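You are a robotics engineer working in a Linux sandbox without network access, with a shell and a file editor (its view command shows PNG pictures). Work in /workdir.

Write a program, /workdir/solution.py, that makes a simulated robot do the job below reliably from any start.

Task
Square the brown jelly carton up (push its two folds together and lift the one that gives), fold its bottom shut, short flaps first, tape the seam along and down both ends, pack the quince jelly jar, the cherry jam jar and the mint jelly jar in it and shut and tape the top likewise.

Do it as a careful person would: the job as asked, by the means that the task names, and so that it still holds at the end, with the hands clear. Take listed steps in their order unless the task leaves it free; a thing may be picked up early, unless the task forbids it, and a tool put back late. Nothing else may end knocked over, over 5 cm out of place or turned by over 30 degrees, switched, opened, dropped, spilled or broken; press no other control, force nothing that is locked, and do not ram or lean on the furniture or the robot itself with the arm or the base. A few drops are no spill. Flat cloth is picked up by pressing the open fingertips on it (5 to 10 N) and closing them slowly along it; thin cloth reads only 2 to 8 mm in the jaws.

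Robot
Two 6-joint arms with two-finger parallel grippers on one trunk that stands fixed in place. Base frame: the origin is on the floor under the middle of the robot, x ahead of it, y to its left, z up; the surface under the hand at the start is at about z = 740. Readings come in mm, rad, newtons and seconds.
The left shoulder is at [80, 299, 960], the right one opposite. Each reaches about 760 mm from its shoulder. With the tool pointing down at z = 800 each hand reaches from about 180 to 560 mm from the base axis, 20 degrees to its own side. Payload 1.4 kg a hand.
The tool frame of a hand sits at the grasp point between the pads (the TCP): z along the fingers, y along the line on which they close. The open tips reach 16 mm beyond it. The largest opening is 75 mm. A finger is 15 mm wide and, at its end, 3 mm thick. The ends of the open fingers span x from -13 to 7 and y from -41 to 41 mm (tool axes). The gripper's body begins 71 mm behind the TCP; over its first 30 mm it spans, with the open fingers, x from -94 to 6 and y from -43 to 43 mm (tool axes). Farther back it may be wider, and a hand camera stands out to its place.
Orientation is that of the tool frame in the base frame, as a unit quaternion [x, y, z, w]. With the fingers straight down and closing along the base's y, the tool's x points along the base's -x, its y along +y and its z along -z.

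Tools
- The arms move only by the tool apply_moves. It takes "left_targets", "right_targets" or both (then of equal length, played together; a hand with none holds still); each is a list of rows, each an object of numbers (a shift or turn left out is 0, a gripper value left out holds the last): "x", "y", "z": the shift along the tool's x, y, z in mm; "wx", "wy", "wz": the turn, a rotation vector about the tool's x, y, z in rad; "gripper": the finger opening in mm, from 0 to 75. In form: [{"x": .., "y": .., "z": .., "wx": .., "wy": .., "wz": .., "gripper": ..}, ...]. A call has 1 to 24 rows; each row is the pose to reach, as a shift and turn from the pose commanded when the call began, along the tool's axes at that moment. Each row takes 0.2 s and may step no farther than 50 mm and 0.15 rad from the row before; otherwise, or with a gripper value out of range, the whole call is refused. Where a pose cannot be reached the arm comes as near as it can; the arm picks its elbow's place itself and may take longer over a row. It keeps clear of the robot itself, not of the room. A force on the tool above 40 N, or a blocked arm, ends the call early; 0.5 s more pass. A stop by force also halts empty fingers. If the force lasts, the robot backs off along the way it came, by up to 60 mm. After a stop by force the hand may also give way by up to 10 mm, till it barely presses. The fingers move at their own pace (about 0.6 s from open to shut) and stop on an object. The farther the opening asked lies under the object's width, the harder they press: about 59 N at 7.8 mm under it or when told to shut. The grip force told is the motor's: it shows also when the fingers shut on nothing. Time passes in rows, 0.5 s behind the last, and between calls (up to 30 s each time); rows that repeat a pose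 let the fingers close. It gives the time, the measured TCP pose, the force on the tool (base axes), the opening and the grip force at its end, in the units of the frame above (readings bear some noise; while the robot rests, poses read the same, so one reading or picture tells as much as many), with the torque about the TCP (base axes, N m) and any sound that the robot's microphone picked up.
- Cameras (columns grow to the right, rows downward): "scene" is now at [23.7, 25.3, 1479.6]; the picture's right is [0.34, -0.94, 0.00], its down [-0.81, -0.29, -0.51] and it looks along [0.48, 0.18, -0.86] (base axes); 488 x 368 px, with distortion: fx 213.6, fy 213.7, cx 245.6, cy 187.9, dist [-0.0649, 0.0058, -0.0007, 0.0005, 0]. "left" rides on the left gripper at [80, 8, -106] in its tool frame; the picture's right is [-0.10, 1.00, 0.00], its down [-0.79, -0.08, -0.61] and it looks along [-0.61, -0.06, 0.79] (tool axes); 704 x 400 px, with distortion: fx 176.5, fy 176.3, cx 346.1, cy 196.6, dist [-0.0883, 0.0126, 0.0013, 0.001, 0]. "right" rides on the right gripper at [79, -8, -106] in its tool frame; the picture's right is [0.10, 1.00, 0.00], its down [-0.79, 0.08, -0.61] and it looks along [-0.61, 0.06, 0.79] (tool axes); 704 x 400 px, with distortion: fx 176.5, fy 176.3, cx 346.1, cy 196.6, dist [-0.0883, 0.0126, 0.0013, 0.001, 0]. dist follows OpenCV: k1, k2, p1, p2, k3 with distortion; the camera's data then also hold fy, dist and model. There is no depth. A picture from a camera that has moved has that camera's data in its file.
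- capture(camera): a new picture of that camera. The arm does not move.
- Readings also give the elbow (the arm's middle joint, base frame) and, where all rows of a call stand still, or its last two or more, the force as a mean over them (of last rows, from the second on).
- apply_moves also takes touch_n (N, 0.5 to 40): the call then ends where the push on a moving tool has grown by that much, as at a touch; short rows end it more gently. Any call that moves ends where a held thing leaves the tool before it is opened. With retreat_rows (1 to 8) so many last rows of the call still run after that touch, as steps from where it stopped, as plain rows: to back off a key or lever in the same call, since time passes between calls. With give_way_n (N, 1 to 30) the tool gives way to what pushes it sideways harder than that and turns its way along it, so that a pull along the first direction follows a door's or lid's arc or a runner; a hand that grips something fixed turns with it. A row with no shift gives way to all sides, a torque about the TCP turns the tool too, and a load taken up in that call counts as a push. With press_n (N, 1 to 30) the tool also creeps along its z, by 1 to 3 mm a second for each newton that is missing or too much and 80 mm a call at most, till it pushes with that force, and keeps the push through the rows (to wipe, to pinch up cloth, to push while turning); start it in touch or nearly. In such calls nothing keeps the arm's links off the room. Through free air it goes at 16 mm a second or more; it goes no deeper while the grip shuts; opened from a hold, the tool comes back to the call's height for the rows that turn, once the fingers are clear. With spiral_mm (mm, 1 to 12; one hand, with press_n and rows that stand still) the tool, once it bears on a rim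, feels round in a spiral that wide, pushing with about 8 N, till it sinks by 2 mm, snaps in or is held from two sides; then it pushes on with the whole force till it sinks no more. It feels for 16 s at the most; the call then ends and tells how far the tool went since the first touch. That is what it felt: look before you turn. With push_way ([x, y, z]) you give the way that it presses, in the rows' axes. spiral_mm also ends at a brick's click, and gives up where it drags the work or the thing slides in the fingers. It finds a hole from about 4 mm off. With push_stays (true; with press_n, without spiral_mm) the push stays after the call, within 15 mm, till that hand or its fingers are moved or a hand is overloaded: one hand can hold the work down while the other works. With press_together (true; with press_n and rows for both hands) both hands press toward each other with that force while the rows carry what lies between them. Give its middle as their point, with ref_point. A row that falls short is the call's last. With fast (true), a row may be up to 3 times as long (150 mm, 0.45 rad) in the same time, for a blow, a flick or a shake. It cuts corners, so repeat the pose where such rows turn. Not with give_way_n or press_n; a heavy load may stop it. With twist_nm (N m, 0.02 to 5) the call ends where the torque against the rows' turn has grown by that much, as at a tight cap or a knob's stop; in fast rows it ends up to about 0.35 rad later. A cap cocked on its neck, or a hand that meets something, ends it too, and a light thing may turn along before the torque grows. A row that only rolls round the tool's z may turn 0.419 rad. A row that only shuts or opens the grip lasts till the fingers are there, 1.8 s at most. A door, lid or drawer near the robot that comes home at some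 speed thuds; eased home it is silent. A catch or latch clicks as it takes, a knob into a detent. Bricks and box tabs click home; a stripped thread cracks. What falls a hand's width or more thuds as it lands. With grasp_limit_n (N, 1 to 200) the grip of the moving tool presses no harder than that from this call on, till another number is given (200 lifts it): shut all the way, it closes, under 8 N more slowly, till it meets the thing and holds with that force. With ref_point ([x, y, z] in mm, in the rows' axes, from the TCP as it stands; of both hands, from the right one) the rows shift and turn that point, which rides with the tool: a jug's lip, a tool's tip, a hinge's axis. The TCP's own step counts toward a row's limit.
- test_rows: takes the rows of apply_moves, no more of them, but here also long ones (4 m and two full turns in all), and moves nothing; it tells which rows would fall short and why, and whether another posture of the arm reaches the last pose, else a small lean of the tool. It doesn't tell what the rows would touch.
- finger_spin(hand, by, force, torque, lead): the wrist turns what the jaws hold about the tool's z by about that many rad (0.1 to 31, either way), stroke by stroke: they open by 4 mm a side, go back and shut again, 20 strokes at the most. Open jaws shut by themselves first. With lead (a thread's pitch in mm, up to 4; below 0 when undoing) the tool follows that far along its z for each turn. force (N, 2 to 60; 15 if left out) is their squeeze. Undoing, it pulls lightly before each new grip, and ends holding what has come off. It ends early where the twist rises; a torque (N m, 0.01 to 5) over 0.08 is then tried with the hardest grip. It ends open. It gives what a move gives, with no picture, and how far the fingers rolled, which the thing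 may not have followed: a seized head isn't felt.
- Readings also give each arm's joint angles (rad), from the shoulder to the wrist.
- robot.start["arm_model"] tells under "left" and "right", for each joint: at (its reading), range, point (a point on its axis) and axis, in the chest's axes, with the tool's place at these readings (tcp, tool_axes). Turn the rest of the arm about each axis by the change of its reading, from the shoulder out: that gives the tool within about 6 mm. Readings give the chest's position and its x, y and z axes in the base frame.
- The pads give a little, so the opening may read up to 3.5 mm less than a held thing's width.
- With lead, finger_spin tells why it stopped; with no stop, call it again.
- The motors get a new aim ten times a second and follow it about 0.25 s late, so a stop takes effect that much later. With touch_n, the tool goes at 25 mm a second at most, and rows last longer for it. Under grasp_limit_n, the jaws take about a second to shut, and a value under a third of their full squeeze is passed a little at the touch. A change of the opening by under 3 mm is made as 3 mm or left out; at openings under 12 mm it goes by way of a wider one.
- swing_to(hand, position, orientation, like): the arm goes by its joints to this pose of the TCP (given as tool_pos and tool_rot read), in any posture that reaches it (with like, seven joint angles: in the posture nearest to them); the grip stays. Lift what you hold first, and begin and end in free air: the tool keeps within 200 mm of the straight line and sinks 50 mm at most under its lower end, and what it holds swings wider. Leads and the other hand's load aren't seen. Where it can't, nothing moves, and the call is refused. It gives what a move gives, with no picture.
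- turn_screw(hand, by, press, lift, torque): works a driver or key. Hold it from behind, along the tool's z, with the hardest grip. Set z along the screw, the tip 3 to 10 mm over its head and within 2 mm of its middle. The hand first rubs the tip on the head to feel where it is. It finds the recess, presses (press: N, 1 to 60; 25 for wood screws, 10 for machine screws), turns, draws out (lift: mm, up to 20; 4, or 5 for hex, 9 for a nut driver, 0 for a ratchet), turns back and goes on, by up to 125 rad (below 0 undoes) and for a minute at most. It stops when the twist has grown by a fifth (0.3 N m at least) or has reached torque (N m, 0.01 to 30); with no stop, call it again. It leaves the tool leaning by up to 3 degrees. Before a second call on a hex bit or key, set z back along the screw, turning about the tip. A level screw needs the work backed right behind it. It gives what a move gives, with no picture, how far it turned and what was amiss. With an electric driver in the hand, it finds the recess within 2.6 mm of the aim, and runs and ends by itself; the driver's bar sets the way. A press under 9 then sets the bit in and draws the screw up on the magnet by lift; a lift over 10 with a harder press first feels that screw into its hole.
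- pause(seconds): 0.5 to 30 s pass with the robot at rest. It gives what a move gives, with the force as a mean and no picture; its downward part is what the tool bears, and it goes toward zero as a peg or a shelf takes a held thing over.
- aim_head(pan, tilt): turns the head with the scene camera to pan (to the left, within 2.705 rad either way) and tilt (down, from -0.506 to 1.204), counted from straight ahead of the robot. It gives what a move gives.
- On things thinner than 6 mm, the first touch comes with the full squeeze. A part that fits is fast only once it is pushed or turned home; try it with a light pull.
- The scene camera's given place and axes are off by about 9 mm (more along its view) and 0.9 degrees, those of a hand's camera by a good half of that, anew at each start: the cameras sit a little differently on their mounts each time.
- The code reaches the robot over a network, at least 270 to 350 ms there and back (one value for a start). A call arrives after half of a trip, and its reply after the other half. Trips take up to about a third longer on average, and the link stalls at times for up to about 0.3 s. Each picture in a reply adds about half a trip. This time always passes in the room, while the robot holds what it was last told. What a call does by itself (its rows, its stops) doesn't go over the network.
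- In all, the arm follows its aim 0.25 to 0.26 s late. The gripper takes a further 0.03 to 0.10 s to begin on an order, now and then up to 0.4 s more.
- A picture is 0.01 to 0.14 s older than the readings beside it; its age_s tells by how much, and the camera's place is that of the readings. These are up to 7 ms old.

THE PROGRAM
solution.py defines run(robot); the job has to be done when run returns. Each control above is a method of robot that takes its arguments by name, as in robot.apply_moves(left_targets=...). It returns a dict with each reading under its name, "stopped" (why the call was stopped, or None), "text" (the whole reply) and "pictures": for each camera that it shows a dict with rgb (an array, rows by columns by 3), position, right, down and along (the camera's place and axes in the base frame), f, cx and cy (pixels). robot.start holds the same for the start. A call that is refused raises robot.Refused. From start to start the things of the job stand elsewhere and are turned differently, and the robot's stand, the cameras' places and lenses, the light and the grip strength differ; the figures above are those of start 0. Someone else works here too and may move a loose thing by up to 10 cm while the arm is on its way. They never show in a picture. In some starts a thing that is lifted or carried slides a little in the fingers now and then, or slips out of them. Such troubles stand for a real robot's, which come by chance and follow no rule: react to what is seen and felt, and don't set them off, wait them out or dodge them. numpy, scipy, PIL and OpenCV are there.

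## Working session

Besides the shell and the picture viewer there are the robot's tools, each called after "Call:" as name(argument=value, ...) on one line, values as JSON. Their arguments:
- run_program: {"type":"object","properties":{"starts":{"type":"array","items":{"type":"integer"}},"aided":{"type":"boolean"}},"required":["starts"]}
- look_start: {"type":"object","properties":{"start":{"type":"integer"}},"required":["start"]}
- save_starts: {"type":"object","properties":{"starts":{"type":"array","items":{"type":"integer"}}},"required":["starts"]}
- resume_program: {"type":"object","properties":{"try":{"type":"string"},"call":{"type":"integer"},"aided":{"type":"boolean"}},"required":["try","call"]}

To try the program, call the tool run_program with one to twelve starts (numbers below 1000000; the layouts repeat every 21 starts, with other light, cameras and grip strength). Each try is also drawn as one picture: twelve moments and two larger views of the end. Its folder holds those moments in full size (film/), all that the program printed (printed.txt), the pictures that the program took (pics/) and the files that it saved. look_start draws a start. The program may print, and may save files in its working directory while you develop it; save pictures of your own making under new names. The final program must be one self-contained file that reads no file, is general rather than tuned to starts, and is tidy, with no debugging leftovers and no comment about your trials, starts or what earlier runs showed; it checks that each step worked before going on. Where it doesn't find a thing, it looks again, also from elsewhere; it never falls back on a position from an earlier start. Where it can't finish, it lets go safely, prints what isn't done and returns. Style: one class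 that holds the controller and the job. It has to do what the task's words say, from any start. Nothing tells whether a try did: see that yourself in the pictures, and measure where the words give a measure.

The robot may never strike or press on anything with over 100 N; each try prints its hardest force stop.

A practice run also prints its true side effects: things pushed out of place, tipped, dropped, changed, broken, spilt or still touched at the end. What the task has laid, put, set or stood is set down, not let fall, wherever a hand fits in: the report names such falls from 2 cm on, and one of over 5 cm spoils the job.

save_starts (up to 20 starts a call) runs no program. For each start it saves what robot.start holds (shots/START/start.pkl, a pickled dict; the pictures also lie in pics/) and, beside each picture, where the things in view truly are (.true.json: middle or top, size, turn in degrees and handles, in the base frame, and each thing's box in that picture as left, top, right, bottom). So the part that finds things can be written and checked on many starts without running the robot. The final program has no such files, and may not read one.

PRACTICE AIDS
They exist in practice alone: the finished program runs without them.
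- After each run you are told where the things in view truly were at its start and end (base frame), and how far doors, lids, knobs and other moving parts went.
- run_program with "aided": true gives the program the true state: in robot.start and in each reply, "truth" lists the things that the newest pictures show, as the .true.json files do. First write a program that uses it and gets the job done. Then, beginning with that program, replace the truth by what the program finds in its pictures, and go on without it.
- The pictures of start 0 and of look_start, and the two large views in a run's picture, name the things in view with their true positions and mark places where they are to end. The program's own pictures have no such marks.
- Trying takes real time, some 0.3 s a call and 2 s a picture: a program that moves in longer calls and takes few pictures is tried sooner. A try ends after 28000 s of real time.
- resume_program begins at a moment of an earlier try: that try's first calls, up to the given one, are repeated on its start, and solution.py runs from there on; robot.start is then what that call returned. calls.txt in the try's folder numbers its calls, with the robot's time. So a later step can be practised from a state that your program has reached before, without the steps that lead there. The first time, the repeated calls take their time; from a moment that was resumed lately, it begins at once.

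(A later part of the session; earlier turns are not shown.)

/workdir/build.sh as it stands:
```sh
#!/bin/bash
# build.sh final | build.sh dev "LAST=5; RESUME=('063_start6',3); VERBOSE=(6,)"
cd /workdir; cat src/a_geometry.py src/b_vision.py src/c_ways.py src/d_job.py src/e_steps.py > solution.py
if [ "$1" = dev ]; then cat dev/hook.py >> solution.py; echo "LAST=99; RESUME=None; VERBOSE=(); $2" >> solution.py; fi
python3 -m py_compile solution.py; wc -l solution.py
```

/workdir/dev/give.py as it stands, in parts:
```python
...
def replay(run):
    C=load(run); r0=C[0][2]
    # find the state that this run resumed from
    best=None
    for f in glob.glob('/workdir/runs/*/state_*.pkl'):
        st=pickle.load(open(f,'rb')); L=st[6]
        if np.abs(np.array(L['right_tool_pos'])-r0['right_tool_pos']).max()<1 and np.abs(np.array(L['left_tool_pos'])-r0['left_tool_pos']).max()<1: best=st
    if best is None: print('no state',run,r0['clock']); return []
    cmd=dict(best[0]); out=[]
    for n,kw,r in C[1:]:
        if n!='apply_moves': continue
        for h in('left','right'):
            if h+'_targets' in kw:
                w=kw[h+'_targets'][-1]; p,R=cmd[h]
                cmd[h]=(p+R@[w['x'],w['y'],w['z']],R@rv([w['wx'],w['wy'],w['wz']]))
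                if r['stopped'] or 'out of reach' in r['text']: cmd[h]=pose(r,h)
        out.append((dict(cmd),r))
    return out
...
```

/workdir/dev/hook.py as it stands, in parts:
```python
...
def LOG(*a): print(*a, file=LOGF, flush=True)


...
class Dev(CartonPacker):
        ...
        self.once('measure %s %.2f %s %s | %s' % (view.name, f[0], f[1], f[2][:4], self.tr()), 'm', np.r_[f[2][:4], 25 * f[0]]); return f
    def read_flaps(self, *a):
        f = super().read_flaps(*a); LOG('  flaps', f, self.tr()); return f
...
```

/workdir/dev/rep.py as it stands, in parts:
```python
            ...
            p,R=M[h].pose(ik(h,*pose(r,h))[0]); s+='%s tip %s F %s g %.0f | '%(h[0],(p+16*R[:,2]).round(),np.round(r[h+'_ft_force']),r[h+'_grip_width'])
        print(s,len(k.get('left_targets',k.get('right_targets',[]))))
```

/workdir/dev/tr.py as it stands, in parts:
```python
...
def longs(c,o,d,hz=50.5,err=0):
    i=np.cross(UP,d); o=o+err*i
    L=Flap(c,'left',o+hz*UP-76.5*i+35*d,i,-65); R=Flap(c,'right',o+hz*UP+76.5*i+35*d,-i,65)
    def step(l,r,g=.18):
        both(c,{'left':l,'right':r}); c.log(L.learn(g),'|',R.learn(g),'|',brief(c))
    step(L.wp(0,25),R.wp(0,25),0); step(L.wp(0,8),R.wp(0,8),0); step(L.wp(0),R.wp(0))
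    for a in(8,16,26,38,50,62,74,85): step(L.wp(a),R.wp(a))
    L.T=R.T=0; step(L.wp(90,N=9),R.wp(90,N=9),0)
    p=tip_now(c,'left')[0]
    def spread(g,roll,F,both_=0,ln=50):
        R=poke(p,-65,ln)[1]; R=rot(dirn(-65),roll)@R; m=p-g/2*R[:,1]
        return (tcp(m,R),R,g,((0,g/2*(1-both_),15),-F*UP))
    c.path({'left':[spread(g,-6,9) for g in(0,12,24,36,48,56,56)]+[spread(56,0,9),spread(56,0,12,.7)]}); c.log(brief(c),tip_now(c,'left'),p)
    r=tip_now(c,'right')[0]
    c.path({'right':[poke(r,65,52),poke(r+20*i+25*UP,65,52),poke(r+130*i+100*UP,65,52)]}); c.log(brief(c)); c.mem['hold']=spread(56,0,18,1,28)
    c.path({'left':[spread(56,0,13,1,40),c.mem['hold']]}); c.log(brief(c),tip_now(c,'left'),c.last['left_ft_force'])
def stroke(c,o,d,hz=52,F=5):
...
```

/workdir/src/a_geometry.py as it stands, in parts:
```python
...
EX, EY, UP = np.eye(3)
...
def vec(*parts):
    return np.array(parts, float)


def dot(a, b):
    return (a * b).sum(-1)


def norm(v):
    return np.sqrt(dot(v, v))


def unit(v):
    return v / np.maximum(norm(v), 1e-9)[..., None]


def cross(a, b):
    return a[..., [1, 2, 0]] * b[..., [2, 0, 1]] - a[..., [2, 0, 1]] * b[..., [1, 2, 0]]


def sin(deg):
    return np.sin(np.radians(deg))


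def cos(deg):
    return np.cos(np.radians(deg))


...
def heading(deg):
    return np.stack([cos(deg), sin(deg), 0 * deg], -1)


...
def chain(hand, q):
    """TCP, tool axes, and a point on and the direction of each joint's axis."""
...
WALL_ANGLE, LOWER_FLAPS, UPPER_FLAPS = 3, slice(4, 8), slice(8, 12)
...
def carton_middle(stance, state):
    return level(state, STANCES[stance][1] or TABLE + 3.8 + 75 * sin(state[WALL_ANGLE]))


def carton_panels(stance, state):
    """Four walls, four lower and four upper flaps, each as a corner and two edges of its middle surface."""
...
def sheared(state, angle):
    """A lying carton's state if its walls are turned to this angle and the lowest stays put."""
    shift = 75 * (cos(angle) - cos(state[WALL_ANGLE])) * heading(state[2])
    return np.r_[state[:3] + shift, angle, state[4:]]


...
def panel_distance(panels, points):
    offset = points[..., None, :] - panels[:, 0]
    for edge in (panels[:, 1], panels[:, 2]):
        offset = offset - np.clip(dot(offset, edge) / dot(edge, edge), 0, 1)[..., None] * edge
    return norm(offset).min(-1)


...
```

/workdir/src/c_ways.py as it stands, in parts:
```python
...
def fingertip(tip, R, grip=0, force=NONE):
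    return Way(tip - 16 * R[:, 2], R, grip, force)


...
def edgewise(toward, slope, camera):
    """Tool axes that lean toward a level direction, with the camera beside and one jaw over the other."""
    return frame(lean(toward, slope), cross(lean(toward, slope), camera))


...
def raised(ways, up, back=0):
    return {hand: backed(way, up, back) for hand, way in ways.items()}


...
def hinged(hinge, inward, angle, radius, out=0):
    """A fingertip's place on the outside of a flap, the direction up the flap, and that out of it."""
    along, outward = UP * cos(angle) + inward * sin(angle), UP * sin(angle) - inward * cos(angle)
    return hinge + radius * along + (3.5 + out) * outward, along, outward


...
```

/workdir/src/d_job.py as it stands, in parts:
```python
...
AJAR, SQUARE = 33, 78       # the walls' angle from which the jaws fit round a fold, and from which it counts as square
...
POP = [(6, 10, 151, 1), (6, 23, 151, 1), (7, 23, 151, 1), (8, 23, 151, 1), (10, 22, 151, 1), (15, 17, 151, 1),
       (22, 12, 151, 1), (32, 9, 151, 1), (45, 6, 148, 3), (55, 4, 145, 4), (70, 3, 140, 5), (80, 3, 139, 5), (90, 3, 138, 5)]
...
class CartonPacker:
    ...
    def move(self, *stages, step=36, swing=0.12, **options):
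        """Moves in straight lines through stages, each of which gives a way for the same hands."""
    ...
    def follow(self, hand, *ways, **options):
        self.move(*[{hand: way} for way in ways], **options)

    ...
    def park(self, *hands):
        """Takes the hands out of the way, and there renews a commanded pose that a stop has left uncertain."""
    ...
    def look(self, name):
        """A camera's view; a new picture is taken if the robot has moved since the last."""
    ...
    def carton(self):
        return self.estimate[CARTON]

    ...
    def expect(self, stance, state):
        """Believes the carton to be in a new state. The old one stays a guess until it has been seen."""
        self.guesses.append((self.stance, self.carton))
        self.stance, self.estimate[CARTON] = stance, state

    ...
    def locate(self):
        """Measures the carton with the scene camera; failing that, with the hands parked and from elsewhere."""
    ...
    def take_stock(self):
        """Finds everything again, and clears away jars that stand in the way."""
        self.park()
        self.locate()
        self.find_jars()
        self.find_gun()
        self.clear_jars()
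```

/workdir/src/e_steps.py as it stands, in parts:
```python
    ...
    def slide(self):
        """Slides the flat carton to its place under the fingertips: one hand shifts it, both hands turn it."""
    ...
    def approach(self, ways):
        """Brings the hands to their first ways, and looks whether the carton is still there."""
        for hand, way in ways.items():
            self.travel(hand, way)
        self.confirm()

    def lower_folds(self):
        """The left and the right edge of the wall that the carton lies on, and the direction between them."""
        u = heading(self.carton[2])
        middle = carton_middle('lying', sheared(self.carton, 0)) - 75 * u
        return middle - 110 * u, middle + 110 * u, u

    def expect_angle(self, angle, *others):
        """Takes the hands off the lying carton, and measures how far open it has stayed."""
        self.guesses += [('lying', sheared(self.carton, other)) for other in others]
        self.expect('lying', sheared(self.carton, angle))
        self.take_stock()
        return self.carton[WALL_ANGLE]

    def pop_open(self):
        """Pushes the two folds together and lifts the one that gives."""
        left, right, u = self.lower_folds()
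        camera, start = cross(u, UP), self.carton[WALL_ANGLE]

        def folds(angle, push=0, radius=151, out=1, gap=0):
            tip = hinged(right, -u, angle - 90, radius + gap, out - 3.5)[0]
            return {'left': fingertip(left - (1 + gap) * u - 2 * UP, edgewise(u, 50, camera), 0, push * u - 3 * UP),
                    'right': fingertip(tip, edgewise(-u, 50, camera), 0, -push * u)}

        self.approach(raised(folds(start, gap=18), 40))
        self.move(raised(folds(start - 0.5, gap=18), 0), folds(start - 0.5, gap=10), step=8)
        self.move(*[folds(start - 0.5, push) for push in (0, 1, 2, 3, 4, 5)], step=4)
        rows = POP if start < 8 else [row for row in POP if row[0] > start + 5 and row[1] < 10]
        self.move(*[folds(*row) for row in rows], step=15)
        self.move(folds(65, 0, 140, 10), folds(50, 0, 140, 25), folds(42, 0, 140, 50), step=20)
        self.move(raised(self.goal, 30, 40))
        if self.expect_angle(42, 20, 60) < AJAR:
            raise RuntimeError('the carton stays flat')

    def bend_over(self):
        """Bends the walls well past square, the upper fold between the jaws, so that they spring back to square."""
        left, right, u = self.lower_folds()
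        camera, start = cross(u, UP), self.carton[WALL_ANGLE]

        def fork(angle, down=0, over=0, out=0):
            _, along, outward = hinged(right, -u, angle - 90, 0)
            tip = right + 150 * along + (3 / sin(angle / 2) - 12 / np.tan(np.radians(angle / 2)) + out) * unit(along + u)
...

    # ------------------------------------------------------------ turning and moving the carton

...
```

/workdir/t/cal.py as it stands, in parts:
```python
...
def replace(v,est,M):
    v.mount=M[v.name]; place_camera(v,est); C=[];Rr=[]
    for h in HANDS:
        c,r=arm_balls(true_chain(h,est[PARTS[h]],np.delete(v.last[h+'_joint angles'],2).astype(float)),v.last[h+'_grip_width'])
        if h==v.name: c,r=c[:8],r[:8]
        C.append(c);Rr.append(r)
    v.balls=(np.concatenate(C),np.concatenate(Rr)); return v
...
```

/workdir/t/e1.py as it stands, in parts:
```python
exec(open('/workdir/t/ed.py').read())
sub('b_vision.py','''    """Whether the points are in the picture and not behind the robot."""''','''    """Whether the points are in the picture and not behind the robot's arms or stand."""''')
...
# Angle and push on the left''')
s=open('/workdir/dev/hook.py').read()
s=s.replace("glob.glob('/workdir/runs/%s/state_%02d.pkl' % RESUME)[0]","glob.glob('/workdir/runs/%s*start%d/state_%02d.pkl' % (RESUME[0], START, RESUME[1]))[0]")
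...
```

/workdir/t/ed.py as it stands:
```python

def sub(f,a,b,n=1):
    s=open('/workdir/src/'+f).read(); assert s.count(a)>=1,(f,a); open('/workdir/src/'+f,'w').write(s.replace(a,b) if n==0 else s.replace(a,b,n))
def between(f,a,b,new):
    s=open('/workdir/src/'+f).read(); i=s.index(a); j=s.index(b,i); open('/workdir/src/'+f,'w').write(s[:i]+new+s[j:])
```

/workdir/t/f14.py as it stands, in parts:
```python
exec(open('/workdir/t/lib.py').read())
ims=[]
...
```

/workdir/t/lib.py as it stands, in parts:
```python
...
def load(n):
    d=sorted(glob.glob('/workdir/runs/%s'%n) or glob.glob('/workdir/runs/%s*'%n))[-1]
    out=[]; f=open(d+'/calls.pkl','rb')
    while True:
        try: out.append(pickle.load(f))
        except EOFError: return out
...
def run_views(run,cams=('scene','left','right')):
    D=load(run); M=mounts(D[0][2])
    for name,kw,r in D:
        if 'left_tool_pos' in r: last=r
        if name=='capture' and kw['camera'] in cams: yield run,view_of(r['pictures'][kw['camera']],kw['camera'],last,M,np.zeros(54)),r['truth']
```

Call:
resume_program(try="065_start0", call=207, aided=true)

```text
start 0: the program ran to its end; ended at 489 s after 53 calls; force stops 0; side effects: none; picture: runs/066_start0/film.png
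truly, at the start (base frame, mm): quince jelly jar middle [372.0, 409.0, 776.0], turned 60.0 degrees; brown jelly carton inside top [494.0, 92.0, 818.0], turned 8.0 degrees; cherry jam jar middle [264.0, 201.0, 776.0], turned 71.0 degrees; mint jelly jar middle [477.0, -93.0, 776.0], turned 130.0 degrees; brown jelly carton left bottom flap middle [465.0, 47.0, 748.0], turned to 0.0 degrees (shut 90.0, open 0.0); brown jelly carton left wall middle [453.0, 131.0, 748.0], turned to 2.0 degrees (shut 90.0, open 0.0); brown jelly carton front bottom flap middle [500.0, 48.0, 742.0], turned to 0.0 degrees (shut 90.0, open 0.0); brown jelly carton left top flap middle [441.0, 215.0, 748.0], turned to 0.0 degrees (shut 90.0, open 0.0); brown jelly carton front top flap middle [475.0, 224.0, 742.0], turned to 0.0 degrees (shut 90.0, open 0.0); brown jelly carton back bottom flap middle [648.0, 69.0, 751.0], turned to 0.0 degrees (shut 90.0, open 0.0)
truly, at the end (base frame, mm): quince jelly jar middle [376.0, 500.0, 776.0], turned 73.0 degrees; brown jelly carton inside top [378.0, 54.0, 818.0], turned -87.0 degrees; cherry jam jar middle [238.0, 200.0, 776.0], turned 69.0 degrees; mint jelly jar middle [236.0, -258.0, 776.0], turned 179.0 degrees; brown jelly carton right bottom flap middle [346.0, -124.0, 779.0], turned to 0.0 degrees (shut 90.0, open 0.0); blue tape gun middle [593.0, -446.0, 769.0], turned 44.0 degrees; brown jelly carton back bottom flap middle [340.0, -79.0, 819.0], turned to 0.4 degrees (shut 90.0, open 0.0); brown jelly carton left bottom flap middle [335.0, 97.0, 782.0], turned to 0.0 degrees (shut 90.0, open 0.0); brown jelly carton right wall middle [431.0, -120.0, 779.0], turned to 29.6 degrees (shut 90.0, open 0.0); brown jelly carton left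 wall middle [420.0, 102.0, 782.0], turned to 29.6 degrees (shut 90.0, open 0.0); brown jelly carton back wall middle [429.0, -74.0, 820.0], turned to 150.4 degrees (shut 90.0, open 0.0); brown jelly carton left top flap middle [505.0, 106.0, 782.0], turned to 0.3 degrees (shut 90.0, open 0.0); brown jelly carton right top flap middle [516.0, -116.0, 779.0], turned to -0.0 degrees (shut 90.0, open 0.0)
truly, parts that move: brown jelly carton left bottom flap turns from 90 (shut) to 0 (open) degrees: 0 at the start, 0 to 0 on the way, 0 at the end; brown jelly carton left wall turns from 90 (shut) to 0 (open) degrees: 2 at the start, 2 to 90.9 on the way, 29.6 at the end; brown jelly carton front bottom flap turns from 90 (shut) to 0 (open) degrees: 0 at the start, 0 to 0.1 on the way, 0.1 at the end; brown jelly carton left top flap turns from 90 (shut) to 0 (open) degrees: 0 at the start, 0 to 0.4 on the way, 0.3 at the end; brown jelly carton front top flap turns from 90 (shut) to 0 (open) degrees: 0 at the start, 0 to 0.1 on the way, 0 at the end; brown jelly carton back bottom flap turns from 90 (shut) to 0 (open) degrees: 0 at the start, 0 to 0.6 on the way, 0.4 at the end; brown jelly carton back top flap turns from 90 (shut) to 0 (open) degrees: 0 at the start, 0 to 0 on the way, 0 at the end; brown jelly carton back wall turns from 90 (shut) to 0 (open) degrees: 178 at the start, 89.1 to 178 on the way, 150.4 at the end
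Gave up, as the carton stays flat. Not done: square the carton up; turn it bottom up
```

```bash
cd /workdir; ls runs | tail -2; cat runs/066*/log.txt | grep -v "280\. *-\?430\. 1000" | cut -c1-175
```

```text
065_start6
066_start0
== 7 square the carton up call 207 t=378 cpu=1
  #208 measure scene 0.97 lying [425.9 -30.  -88.5   2. ] | true [424.5 -29.7 748.2] -89.0 open 2 tilt 0 
  #208 jars quin[375.  495.2] cher[237.5 196.8] mint[ 237.2 -257.2] | quin[376 500 776] cher[238 200 776] mint[ 236 -258  776] blue[ 593 -446  769]y44
  #208 gun [ 597. -441.  769.] 45 1 | blue[ 593 -446  769]y44
    #209 l [420. 186. 792.] lag [-0.  1.  1.] true [424.5 -30.3 747.5] -89.1 open 2 tilt 0 
    #210 r [ 432. -246.  799.] lag [-2. -0.  3.] true [424.5 -30.3 747.5] -89.1 open 2 tilt 0 
    #212 l [420. 178. 752.] lag [-2.  8.  2.] r [ 431. -238.  757.] lag [-1. -1. -1.] true [424.5 -30.3 747.5] -89.1 open 2 tilt 0 
    #213 l [421. 168. 752.] lag [2. 3. 2.] r [ 431. -228.  757.] lag [-3.  8.  3.] true [424.  -25.1 747.5] -88.9 open 2 tilt 0 
    #215 l [421. 168. 752.] lag [-0. -2.  2.] r [427. -82. 892.] lag [-2.  7. 14.] true [423.4  45.4 820.2] -88.3 open 91 tilt 0 
    #216 l [421. 168. 752.] lag [ 1. -1.  3.] r [ 431. -215.  811.] lag [2. 0. 3.] true [426.  -23.7 774. ] -88.7 open 23 tilt 0 
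    #217 l [420. 199. 808.] lag [ 0. -1. -2.] r [ 432. -245.  866.] lag [ 0.  2. -3.] true [426.  -23.7 774. ] -88.7 open 23 tilt 0 
  #220 measure scene 0.95 lying [428.6 -23.3 -88.5  23.9] | true [426.1 -23.7 774.2] -88.6 open 23 tilt 1 
TROUBLE #220 the carton stays flat ['square_up:1452', 'pop_open:1421']
    #223 l [423. 187. 792.] lag [-0.  4.  2.] true [426.1 -23.8 773.5] -88.6 open 23 tilt 0 
    #224 r [ 435. -233.  859.] lag [-3.  0. -1.] true [426.1 -23.8 773.5] -88.6 open 23 tilt 0 
    #226 l [424. 179. 752.] lag [-0.  9.  2.] r [ 435. -226.  815.] lag [-0. -2.  0.] true [426.1 -23.8 773.5] -88.6 open 23 tilt 0 
    #227 l [424. 169. 752.] lag [2. 3. 2.] r [ 435. -217.  811.] lag [-2.  9.  7.] true [425.7 -18.8 775.6] -88.7 open 25 tilt 0 
    #228 l [424. 169. 752.] lag [2. 2. 2.] r [431. -82. 892.] lag [-3.  8. 15.] true [423.   47.8 819.9] -87.7 open 90 tilt 1 
    #229 l [424. 169. 752.] lag [1. 1. 3.] r [ 434. -214.  811.] lag [1. 1. 5.] true [425.8 -18.2 779. ] -88.0 open 28 tilt 0 
    #230 l [423. 199. 808.] lag [ 1. -2. -4.] r [ 435. -245.  866.] lag [-3.  2. -3.] true [425.8 -18.2 779. ] -88.0 open 28 tilt 0 
  #233 measure scene 0.96 lying [428.7 -17.9 -87.8  28. ] | true [425.8 -18.1 779.7] -88.0 open 28 tilt 1 
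TROUBLE #233 the carton stays flat ['square_up:1452', 'pop_open:1421']
    #236 l [421. 190. 792.] lag [1. 1. 2.] true [425.8 -18.2 779. ] -88.0 open 28 tilt 0 
    #237 r [ 437. -224.  871.] lag [-3. -2.  2.] true [425.8 -18.2 779. ] -88.0 open 28 tilt 0 
    #239 l [421. 182. 752.] lag [-2.  8.  2.] r [ 437. -218.  826.] lag [ 1. -2.  2.] true [425.8 -18.2 779. ] -88.0 open 28 tilt 0 
    #240 l [422. 172. 752.] lag [3. 3. 2.] r [ 436. -209.  822.] lag [-3. 11.  8.] true [425.2 -12.3 781.9] -88.1 open 30 tilt 0 
    #241 l [422. 172. 752.] lag [2. 2. 2.] r [431. -79. 892.] lag [-3.  9. 14.] true [422.1  52.3 820. ] -87.1 open 91 tilt 1 
    #242 l [422. 172. 752.] lag [2. 1. 3.] r [ 437. -211.  811.] lag [-1.  1.  3.] true [425.3 -12.4 782.5] -87.6 open 31 tilt 0 
    #243 l [421. 202. 808.] lag [-3. -2. -5.] r [ 438. -242.  866.] lag [-2. -2. -3.] true [425.3 -12.4 782.5] -87.6 open 31 tilt 0 
  #246 measure scene 0.95 lying [428.3 -12.2 -87.4  30.9] | true [425.3 -12.4 783.2] -87.7 open 31 tilt 1 
TROUBLE #246 the carton stays flat ['square_up:1452', 'pop_open:1421']
    #249 l [419. 193. 792.] lag [1. 1. 2.] true [425.3 -12.4 782.5] -87.6 open 31 tilt 0 
    #250 r [ 438. -216.  879.] lag [-1. -1.  0.] true [425.3 -12.4 782.5] -87.6 open 31 tilt 0 
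    #252 l [419. 185. 752.] lag [-1.  8.  2.] r [ 438. -210.  833.] lag [ 1. -1.  3.] true [425.3 -12.4 782.5] -87.6 open 31 tilt 0 
    #253 l [420. 175. 752.] lag [3. 3. 2.] r [ 437. -201.  828.] lag [-3. 12.  8.] true [425.   -5.9 785. ] -87.6 open 33 tilt 0 
    #254 l [420. 175. 752.] lag [3. 2. 2.] r [432. -75. 892.] lag [-4. 10. 14.] true [421.6  56.3 819.7] -86.9 open 91 tilt 1 
    #255 l [420. 175. 752.] lag [3. 2. 3.] r [ 438. -207.  811.] lag [-1.  1.  1.] true [425.5  -9.1 781.3] -87.1 open 30 tilt 0 
    #256 l [418. 206. 808.] lag [-2. -3. -3.] r [ 439. -238.  866.] lag [-3.  2. -5.] true [425.5  -9.1 781.3] -87.1 open 30 tilt 0 
  #259 measure scene 0.96 lying [428.6  -8.8 -86.9  29.9] | true [425.5  -8.8 781.7] -87.1 open 30 tilt 0 
TROUBLE #259 the carton stays flat ['square_up:1452', 'pop_open:1421']
== END call 260 t=488
```

```bash
cd /workdir && cat > t/e2.py <<'E'
exec(open('/workdir/t/ed.py').read())
between('e_steps.py','    def lower_folds(self):','    # ------------------------------------------------------------ turning and moving','''    def lower_folds(self):
        """The edges of the wall that the carton lies on, the direction from left to right, and the side for the cameras."""
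        u = heading(self.carton[2])
        middle = carton_middle('lying', sheared(self.carton, 0)) - 75 * u
        return middle - 110 * u, middle + 110 * u, u, cross(u, UP)

    def pop_open(self):
        """Pushes the two folds together, lifts the one that gives, and holds the walls square."""
        (left, right, u, camera), start = self.lower_folds(), self.carton[WALL_ANGLE]

        def folds(angle, push=0, radius=151, out=1, gap=0):
            tip = hinged(right, -u, angle - 90, radius + gap, out - 3.5)[0]
            return {'left': fingertip(left - (1 + gap) * u - 2 * UP, edgewise(u, 50, camera), 0, push * u - 3 * UP),
                    'right': fingertip(tip, edgewise(-u, 50, camera), 0, -push * u)}

        self.approach(raised(folds(start, gap=18), 40))
        self.move(raised(folds(start - 0.5, gap=18), 0), folds(start - 0.5, gap=10), step=8)
        self.move(*[folds(start - 0.5, push) for push in range(6)], step=4)
        self.move(*[folds(*row) for row in POP if start < 8 or row[0] > start + 5 and row[1] < 10], step=15)
        share, _, state = self.fit(self.look('scene'), 'lying', sheared(self.carton, 90))
        if share < 0.55 or state[WALL_ANGLE] < 70:
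            self.move(*[folds(angle, 0, 145, 8) for angle in (65, 40, 20)], folds(10, gap=25), step=15)
            raise RuntimeError('the carton stays flat')
        self.guesses.append(('lying', sheared(state, 30)))
        self.expect('lying', state)

    def square_up(self):
        """Opens the carton and bends its walls well past square, a fold between the jaws, as they spring back."""
        def fork(angle, down=0, over=0, out=0):
            _, along, outward = hinged(right, -u, angle - 90, 0)
            tip = right + 150 * along + (3 / sin(angle / 2) - 12 / np.tan(np.radians(angle / 2)) + out) * unit(along + u)
            return fingertip(tip, edgewise(-u, min(62, 90 - angle / 2), camera), 24, -down * along - over * outward)

        def stop(back, up, slope=58):
            return fingertip(left - back * u + up * UP, edgewise(u, slope, camera))

        self.take_stock()
        if self.carton[WALL_ANGLE] > SQUARE:
            return
        popped = self.carton[WALL_ANGLE] < AJAR
        if popped:
            self.slide()
            self.pop_open()
        (left, right, u, camera), start = self.lower_folds(), self.carton[WALL_ANGLE]
        if popped:
            self.move(*[{'left': stop(2, 0), 'right': fork(start, 3, 3, out)} for out in (12, 6, 0, 0)])
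        else:
            self.approach({'left': stop(25, 35), 'right': fork(start, out=55)})
            self.move({'left': stop(14, 0), 'right': fork(start, out=20)}, {'left': stop(4, 0), 'right': fork(start)}, step=10)
        self.follow('right', *[fork(a, np.interp(a, [35, 70], [1, 4]), np.interp(a, [35, 80], [1, 3]))
                               for a in np.arange(106, start, -8)[::-1]])
        self.follow('left', stop(105, 25), stop(200, 70, 35))
        self.follow('right', *[fork(a, np.interp(a, [114, 146], [3.5, 2.5]), np.interp(a, [114, 146], [3.5, 7]))
                               for a in np.linspace(114, min(150 + 3 * self.tries, 156), 7)], step=15)
        self.follow('right', *[fork(a, 2, (a - 90) / 20) for a in (130, 120, 110, 100, 90)], fork(88), fork(86, out=50))
        self.guesses += [('lying', sheared(self.carton, angle)) for angle in (60, 75)]
        self.expect('lying', sheared(self.carton, 86))
        self.park()
        self.locate()
        if self.carton[WALL_ANGLE] < SQUARE:
            raise RuntimeError('the carton springs back')

''')
s=open('/workdir/dev/hook.py').read()
s=s.replace("    def read_flaps(self, *a):","""    def pop_open(self):
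        fit = self.fit
        def logged(*a):
            f = fit(*a); LOG('  fit %.2f' % f[0], f[2][:4]); return f
        self.fit = logged
        try: super().pop_open()
        finally: del self.fit
    def read_flaps(self, *a):""")
open('/workdir/dev/hook.py','w').write(s)
E
python3 t/e2.py && ./build.sh dev "LAST=9; VERBOSE=(7,8); RESUME=('065',7)"
```

```text
1908 solution.py
```

Call:
resume_program(try="065_start0", call=207, aided=true)

```text
start 0: the program ran to its end; ended at 554 s after 81 calls; force stops 0; side effects: none; picture: runs/067_start0/film.png
truly, at the start (base frame, mm): quince jelly jar middle [372.0, 409.0, 776.0], turned 60.0 degrees; brown jelly carton inside top [494.0, 92.0, 818.0], turned 8.0 degrees; cherry jam jar middle [264.0, 201.0, 776.0], turned 71.0 degrees; mint jelly jar middle [477.0, -93.0, 776.0], turned 130.0 degrees; brown jelly carton left bottom flap middle [465.0, 47.0, 748.0], turned to 0.0 degrees (shut 90.0, open 0.0); brown jelly carton left wall middle [453.0, 131.0, 748.0], turned to 2.0 degrees (shut 90.0, open 0.0); brown jelly carton front bottom flap middle [500.0, 48.0, 742.0], turned to 0.0 degrees (shut 90.0, open 0.0); brown jelly carton left top flap middle [441.0, 215.0, 748.0], turned to 0.0 degrees (shut 90.0, open 0.0); brown jelly carton front top flap middle [475.0, 224.0, 742.0], turned to 0.0 degrees (shut 90.0, open 0.0); brown jelly carton back bottom flap middle [648.0, 69.0, 751.0], turned to 0.0 degrees (shut 90.0, open 0.0)
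truly, at the end (base frame, mm): brown jelly carton middle [313.0, 0.0, 866.0], turned -90.0 degrees; quince jelly jar middle [376.0, 500.0, 776.0], turned 73.0 degrees; brown jelly carton inside top [389.0, -1.0, 911.0], turned -90.0 degrees; cherry jam jar middle [243.0, 541.0, 776.0], turned 113.0 degrees; mint jelly jar middle [236.0, -258.0, 776.0], turned 179.0 degrees; brown jelly carton right bottom flap middle [389.0, -113.0, 951.0], turned to -0.0 degrees (shut 90.0, open 0.0); brown jelly carton left bottom flap middle [390.0, 111.0, 951.0], turned to 0.1 degrees (shut 90.0, open 0.0); brown jelly carton right wall middle [389.0, -113.0, 866.0], turned to 89.6 degrees (shut 90.0, open 0.0); brown jelly carton left wall middle [390.0, 111.0, 866.0], turned to 89.6 degrees (shut 90.0, open 0.0); blue tape gun middle [593.0, -446.0, 769.0], turned 44.0 degrees; brown jelly carton right top flap middle [389.0, -113.0, 782.0], turned to -0.0 degrees (shut 90.0, open 0.0); brown jelly carton left top flap middle [390.0, 111.0, 782.0], turned to 0.3 degrees (shut 90.0, open 0.0); brown jelly carton front bottom flap middle [313.0, 0.0, 955.0], turned to 0.1 degrees (shut 90.0, open 0.0)
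truly, parts that move: brown jelly carton left bottom flap turns from 90 (shut) to 0 (open) degrees: 0 at the start, 0 to 0.1 on the way, 0.1 at the end; brown jelly carton left wall turns from 90 (shut) to 0 (open) degrees: 2 at the start, 2 to 135 on the way, 89.6 at the end; brown jelly carton front bottom flap turns from 90 (shut) to 0 (open) degrees: 0 at the start, 0 to 0.2 on the way, 0.1 at the end; brown jelly carton left top flap turns from 90 (shut) to 0 (open) degrees: 0 at the start, 0 to 0.3 on the way, 0.3 at the end; brown jelly carton front top flap turns from 90 (shut) to 0 (open) degrees: 0 at the start, 0 to 0.1 on the way, 0.1 at the end; brown jelly carton back bottom flap turns from 90 (shut) to 0 (open) degrees: 0 at the start, 0 to 0.5 on the way, 0.4 at the end; brown jelly carton back wall turns from 90 (shut) to 0 (open) degrees: 178 at the start, 45 to 178 on the way, 90.4 at the end; brown jelly carton back top flap turns from 90 (shut) to 0 (open) degrees: 0 at the start, 0 to 1.1 on the way, 1.1 at the end
```

```bash
cd /workdir; ls runs | tail -1; cat runs/067*/log.txt | grep -v "280\. *-\?430\. 1000" | cut -c1-175
```

```text
067_start0
== 7 square the carton up call 207 t=378 cpu=1
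  #208 measure scene 0.97 lying [426.  -30.  -88.5   2. ] | true [424.4 -29.8 746.5] -89.0 open 2 tilt 2 
  #208 jars quin[375.  495.2] cher[237.5 196.8] mint[ 237.2 -257.2] | quin[376 500 776] cher[238 200 776] mint[ 236 -258  776] blue[ 593 -446  769]y44
  #208 gun [ 597. -441.  769.] 45 1 | blue[ 593 -446  769]y44
    #209 l [420. 186. 792.] lag [0. 0. 1.] true [424.5 -30.2 747.6] -89.1 open 2 tilt 1 
    #210 r [ 432. -246.  799.] lag [-2.  0.  2.] true [424.5 -30.2 747.6] -89.1 open 2 tilt 1 
  fit 0.97 [425.9 -29.9 -88.5   2. ]
    #212 l [421. 178. 752.] lag [-1.  8.  3.] r [ 431. -238.  757.] lag [-2. -1. -1.] true [424.5 -30.2 747.6] -89.1 open 2 tilt 1 
    #213 l [421. 168. 752.] lag [1. 2. 2.] r [ 431. -228.  757.] lag [-3.  7.  1.] true [423.5 -26.4 749.1] -89.4 open 2 tilt 1 
    #215 l [421. 168. 752.] lag [-4. -8.  2.] r [427. -82. 892.] lag [  9. -13.  31.] true [422.7   7.4 863. ] -87.3 open 2 tilt 40 
  fit 0.33 [452.4  25.2 -89.9  80. ]
    #217 l [420. 193. 752.] lag [-2. -6.  3.] r [ 432. -251.  784.] lag [-0.  1.  2.] true [419.  -35.5 747.6] -89.0 open 2 tilt 1 
TROUBLE #217 the carton stays flat ['square_up:1432', 'pop_open:1840', 'pop_open:1412']
    #218 l [420. 193. 752.] lag [-1. -1.  2.] r [ 432. -251.  784.] lag [-0.  2.  2.] true [419.  -35.5 747.6] -89.0 open 2 tilt 1 
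    #219 l [419. 231. 794.] lag [-2. -1. -2.] true [419.  -35.5 747.6] -89.0 open 2 tilt 1 
  #222 measure scene 0.98 lying [420.6 -35.2 -88.4   2. ] | true [418.9 -35.1 746.5] -89.0 open 2 tilt 2 
    #223 l [238. 197. 875.] lag [ 2.  2. -0.] true [419.  -35.5 747.6] -89.0 open 2 tilt 1 
  #225 pick left [238.  199.9 785. ] z [0.0, -0.0, -1.0] | quin[376 500 776] cher[238 200 776] mint[ 236 -258  776] blue[ 593 -446  769]y44
    #226 l [238. 200. 837.] lag [0. 0. 1.] true [418.9 -35.4 747.9] -89.0 open 2 tilt 1 
    #227 l [238. 200. 837.] lag [-1.  1.  0.] true [418.9 -35.4 747.9] -89.0 open 2 tilt 1 
    #228 l [238. 200. 785.] lag [-1. -1.  0.] true [418.9 -35.4 747.9] -89.0 open 2 tilt 1 
    #229 l [238. 200. 785.] lag [-3.  2. -1.] true [418.9 -35.4 747.9] -89.0 open 2 tilt 1 
    #230 l [238. 200. 820.] lag [-4.  1. -2.] true [418.9 -35.4 747.9] -89.0 open 2 tilt 1 
    width 53.0
    #231 l [240. 540. 820.] lag [-2. -2.  2.] 
  #231 release left [240. 540. 785.] width 53.0
    #232 l [240. 540. 799.] lag [-3. -0.  4.] 
    #233 l [240. 540. 785.] lag [-1. -1.  3.] 
    #234 l [240. 540. 785.] lag [-1. -1.  3.] 
    #235 l [240. 540. 875.] lag [-1. -1. -3.] 
  #237 jars quin[374.5 494.5] cher[244.2 536.1] mint[ 237.  -255.1] | quin[376 500 776] cher[243 541 776] mint[ 236 -258  776] blue[ 593 -446  769]y44
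    #238 l [414. 181. 792.] lag [0. 1. 1.] true [418.9 -35.4 747.9] -89.0 open 2 tilt 1 
    #239 r [ 427. -251.  799.] lag [-1. -3.  2.] true [418.9 -35.4 747.9] -89.0 open 2 tilt 1 
  fit 0.98 [420.6 -35.2 -88.4   2. ]
    #241 l [414. 173. 752.] lag [-0.  7.  2.] r [ 427. -243.  757.] lag [-1. -1. -1.] true [418.9 -35.4 747.9] -89.0 open 2 tilt 1 
    #242 l [415. 163. 752.] lag [2. 5. 2.] r [ 426. -233.  757.] lag [-3.  9.  3.] true [417.4 -29.5 749.5] -89.5 open 2 tilt 1 
    #244 l [415. 163. 752.] lag [-6. -9.  2.] r [422. -87. 892.] lag [ 12. -13.  33.] true [415.1   1.3 863.8] -86.3 open 2 tilt 40 
  fit 0.37 [445.5  18.7 -89.6  81.1]
    #246 l [414. 188. 752.] lag [-2. -8.  3.] r [ 427. -256.  784.] lag [0. 2. 2.] true [410.5 -42.1 747.9] -88.7 open 2 tilt 1 
TROUBLE #246 the carton stays flat ['square_up:1432', 'pop_open:1840', 'pop_open:1412']
    #247 l [414. 188. 752.] lag [-0. -4.  2.] r [ 427. -256.  784.] lag [-0.  2.  2.] true [410.5 -42.1 747.9] -88.7 open 2 tilt 1 
    #248 l [413. 226. 794.] lag [-1. -2. -1.] true [410.5 -42.1 747.9] -88.7 open 2 tilt 1 
  #251 measure scene 0.97 lying [412.2 -42.  -88.    2. ] | true [410.4 -41.5 748.2] -88.5 open 2 tilt 0 
    #252 l [406.  93. 815.] lag [-1. -2.  2.] true [410.5 -42.1 747.9] -88.7 open 2 tilt 1 
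    #253 r [ 412. -177.  815.] lag [1. 2. 4.] true [410.5 -42.1 747.9] -88.7 open 2 tilt 1 
    #255 l [406.  93. 777.] lag [ 0. -2.  3.] r [ 412. -177.  777.] lag [1. 1. 4.] true [410.5 -42.1 747.9] -88.7 open 2 tilt 1 
    #256 l [406.  93. 765.] lag [ 2. -1.  4.] r [ 412. -177.  765.] lag [2. 1. 7.] true [410.5 -42.1 747.9] -88.7 open 2 tilt 1 
    #257 l [419. 113. 765.] lag [ 2. -7.  4.] r [ 415. -157.  765.] lag [-3. -4.  7.] true [416.  -30.4 747.9] -91.5 open 2 tilt 1 
    #258 l [419. 113. 815.] lag [-4. -4. -3.] r [ 415. -157.  815.] lag [-0. -3. -2.] true [416.1 -30.1 747.9] -91.3 open 2 tilt 1 
  #261 measure scene 0.96 lying [417.4 -29.8 -90.7   2. ] | true [416.1 -29.7 748.2] -91.3 open 2 tilt 0 
    #262 l [420. 186. 792.] lag [ 0. -1.  1.] true [416.  -30.1 747.5] -91.3 open 2 tilt 0 
    #263 r [ 415. -246.  799.] lag [-1. -3.  1.] true [416.  -30.1 747.5] -91.3 open 2 tilt 0 
  fit 0.96 [417.4 -29.8 -90.7   2. ]
    #265 l [420. 178. 752.] lag [-1.  6.  2.] r [ 415. -238.  757.] lag [-1. -0. -1.] true [416.  -30.1 747.5] -91.3 open 2 tilt 0 
    #266 l [420. 168. 752.] lag [1. 3. 2.] r [ 415. -228.  757.] lag [-1.  7.  4.] true [416.9 -25.1 747.5] -91.2 open 2 tilt 0 
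    #268 l [420. 168. 752.] lag [-0. -2.  1.] r [417. -82. 892.] lag [-0.  6. 14.] true [418.   45.6 820.2] -90.0 open 90 tilt 0 
  fit 0.81 [421.   44.5 -89.8  89.3]
    #270 l [421. 171. 752.] lag [-0. -1. -1.] r [421. -72. 899.] lag [-1.  9. 18.] true [418.7  46.5 819.5] -89.6 open 91 tilt 0 
    #271 r [421. -30. 897.] lag [-1. 12. 14.] true [418.5  67.5 816.8] -89.7 open 108 tilt 0 
    #272 l [420. 365. 827.] lag [-1. -3. -2.] true [418.5  67.8 815.8] -89.7 open 107 tilt 0 
    #273 r [421.  69. 821.] lag [  7. -19.  52.] true [418.1  94.4 796.7] -89.6 open 135 tilt 0 
    #274 r [ 422. -117.  933.] lag [-2.  2. -4.] true [419.   -4.4 818.9] -90.3 open 86 tilt 0 
  #277 measure scene 0.91 lying [421.7  -8.8 -90.2  85.6] | true [418.8  -6.8 818.7] -90.4 open 84 tilt 0 
== 8 turn it bottom up call 277 t=522 cpu=7
    #278 l [417. 148. 838.] lag [0. 1. 1.] true [418.9  -6.9 818.7] -90.3 open 84 tilt 0 
    #279 r [ 415. -165.  838.] lag [ 2. -2. -1.] true [418.9  -6.9 818.7] -90.3 open 84 tilt 0 
    #281 l [419. 121. 821.] lag [-2. -1. -1.] r [ 417. -138.  821.] lag [0. 0. 1.] true [417.8  -9.  819. ] -89.5 open 89 tilt 0 
    #283 l [393. 129. 885.] lag [ 0. -2.  4.] r [ 393. -129.  885.] lag [1. 1. 1.] true [390.1  -0.7 880.8] -90.2 open 90 tilt 1 
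    #284 l [393. 129. 868.] lag [ 0. -2.  5.] r [ 393. -129.  868.] lag [1. 1. 6.] true [389.9  -0.6 867.2] -90.0 open 90 tilt 0 
    #285 l [392. 155. 872.] lag [ 1. -1. -1.] r [ 392. -155.  872.] lag [-1.  1. -1.] true [389.8  -0.4 866.2] -90.1 open 90 tilt 0 bt=1
  #288 measure scene 0.95 stilted [390.8  -0.6  90.4  90. ] | true [389.1  -0.6 866.2] 89.7 open 90 tilt 0 
== END call 288 t=554
```

```bash
cd /workdir && cat > t/p1.py <<'E'
exec(open('/workdir/t/lib.py').read())
for run,calls in (('067_start0',(212,213,214,241,242,243,265,266,267)),('066_start0',(213,214))):
    D=load(run); off=207
    for k in calls:
        n,kw,r=D[k-off]
        T={t['name'].replace('brown jelly carton ',''):t for t in r['truth']}
        print(run[:3],k,len(kw.get('left_targets',[])),'L',np.array(r['left_tool_pos']),np.array(r['left_ft_force']),'R',np.array(r['right_tool_pos']),np.array(r['right_ft_force']),*['%s %s %.1f'%(n[:1]+n.split()[1][0],np.array(T[n]['centre'])[1:].astype(int),T[n]['now']) for n in('left wall','right wall','back wall') if n in T])
E
python3 t/p1.py
```

```text
067 212 8 L [420.3 187.2 754.6] [0.4 4.1 5. ] R [ 428.  -243.5  757.7] [ 1.5 -0.6 -0.4] lw [ 80 748] 2.0 bw [-105  751] 178.0
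067 213 8 L [422.4 170.5 755. ] [1.5 5.6 3.5] R [ 426.7 -224.   759.7] [ 0.7 -4.9 -0.8] lw [ 84 749] 2.0 bw [-101  753] 178.0
067 214 20 L [417.1 154.9 754.8] [-1.2 -1.5 -0.2] R [ 425.9 -164.4  871.9] [ 2.7 -2.4 -2. ] lw [ 75 781] 2.1 bw [-89 868] 177.9
067 241 8 L [414.9 181.4 754.8] [1.5 6.2 4.1] R [ 423.7 -248.   756.5] [ 1.5 -1.1  0.5] lw [ 75 748] 2.0 bw [-110  751] 178.0
067 242 8 L [417.3 167.7 754.9] [-0.4  5.9  3.6] R [ 421.3 -227.9  760.1] [ 2.3 -2.1 -1.8] lw [ 81 749] 2.0 bw [-104  753] 178.0
067 243 20 L [409.4 149.1 754.5] [ 1.4 -1.5  1.2] R [ 420.4 -170.9  871.7] [ 5.4 -3.3 -0.8] lw [ 68 781] 2.2 bw [-95 867] 177.8
067 265 8 L [419.7 186.  755.2] [1.3 3.7 3.4] R [ 412.2 -242.4  757.1] [-2.8 -0.7  1.2] lw [ 80 748] 2.0 bw [-105  751] 178.0
067 266 8 L [421.7 171.6 755.1] [-3.   5.6  4.5] R [ 410.9 -224.1  761.5] [-3.6 -0.6  1.2] lw [ 85 748] 2.0 bw [-100  751] 178.0
067 267 20 L [420.5 167.8 755. ] [0.4 4.3 3.2] R [ 415.1 -174.5  871.9] [ 0.8 -4.6  1.3] lw [109 802] 50.0 bw [-51 860] 130.0
066 213 8 L [423.1 171.8 754.8] [0.8 4.9 3.7] R [ 426.8 -223.9  761.6] [-2.2 -3.3  0.5] lw [ 85 748] 2.0 bw [-100  751] 178.0
066 214 20 L [421.5 167.5 754.7] [-1.3  3.4  2.7] R [ 429.3 -175.   871.6] [ 1.  -6.1  0.5] lw [108 802] 49.7 bw [-52 860] 130.3
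```

```bash
cd /workdir && cat > t/v2.py <<'E'
exec(open('/workdir/t/lib.py').read())
rng=np.random.default_rng(0)
for stance,x in(('stilted',437),('upright',450)):
    st=np.r_[x,10,150,90,np.zeros(4),np.full(4,90)]; mid=carton_middle(stance,st); d=heading(150.)
    target=mid-113*d+25*UP
    q=rng.uniform((-0.6, -0.3, 0.7, -1.35, 0.3, -1.85), (1.3, 1.1, 2.4, 1.35, 2.8, 1.85), (40000, 6))
    p,R=chain('right',q)[:2]; eye=p+R@vec(79,-8,-106)
    for cone in(22,35,50):
        ray=unit(target-eye); good=(dot(ray,R[...,2])>cos(cone))&(dot(ray,R[...,0])>-0.2)&(eye[:,2]>920)&(norm(target-eye)<480)&(p[:,2]>880)
        good&=panel_distance(carton_panels(stance,st),p)>60
        f=dot(ray,d)[good]; k=np.flatnonzero(good)[np.argsort(-f)[:3]]
        print(stance,cone,good.sum(),(f>.45).sum(),np.sort(f)[-3:].round(2).tolist(),eye[k],norm(target-eye)[k])
E
python3 t/v2.py; python3 v.py 065_start0 2 2 '45*_scene:140,120,360,290' '46*_scene:140,120,360,290' '47*_scene:140,120,360,290'
```

```text
stilted 22 675 4 [0.47, 0.49, 0.63] [[ 569.7 -180.8  958.2]
 [ 557.5 -257.  1032.6]
 [ 527.9 -285.5  933.2]] [154.  254.5 242.7]
stilted 35 1356 17 [0.54, 0.59, 0.63] [[ 569.7 -180.8  958.2]
 [ 564.3 -203.6  963. ]
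 [ 570.4 -297.9 1029.5]] [154.  175.1 289. ]
stilted 50 2423 60 [0.63, 0.72, 0.78] [[ 658.7 -185.9 1018.9]
 [ 617.4 -298.6  962.2]
 [ 569.7 -180.8  958.2]] [225.9 274.6 154. ]
upright 22 609 1 [0.44, 0.45, 0.56] [[ 590.5 -221.   948.1]
 [ 559.3 -321.9  996. ]
 [ 550.8 -310.7  971.3]] [222.2 328.6 305.9]
upright 35 1325 14 [0.56, 0.56, 0.6] [[ 613.6 -300.5  974.5]
 [ 608.4 -197.6  976.1]
 [ 590.5 -221.   948.1]] [305.9 227.5 222.2]
upright 50 2369 35 [0.64, 0.64, 0.7] [[ 662.7 -319.3  973.8]
 [ 630.9 -395.4  950.9]
 [ 609.4 -262.1  929.1]] [334.9 382.7 250.6]
/workdir/runs/065_start0 4 (680, 880, 3)
```

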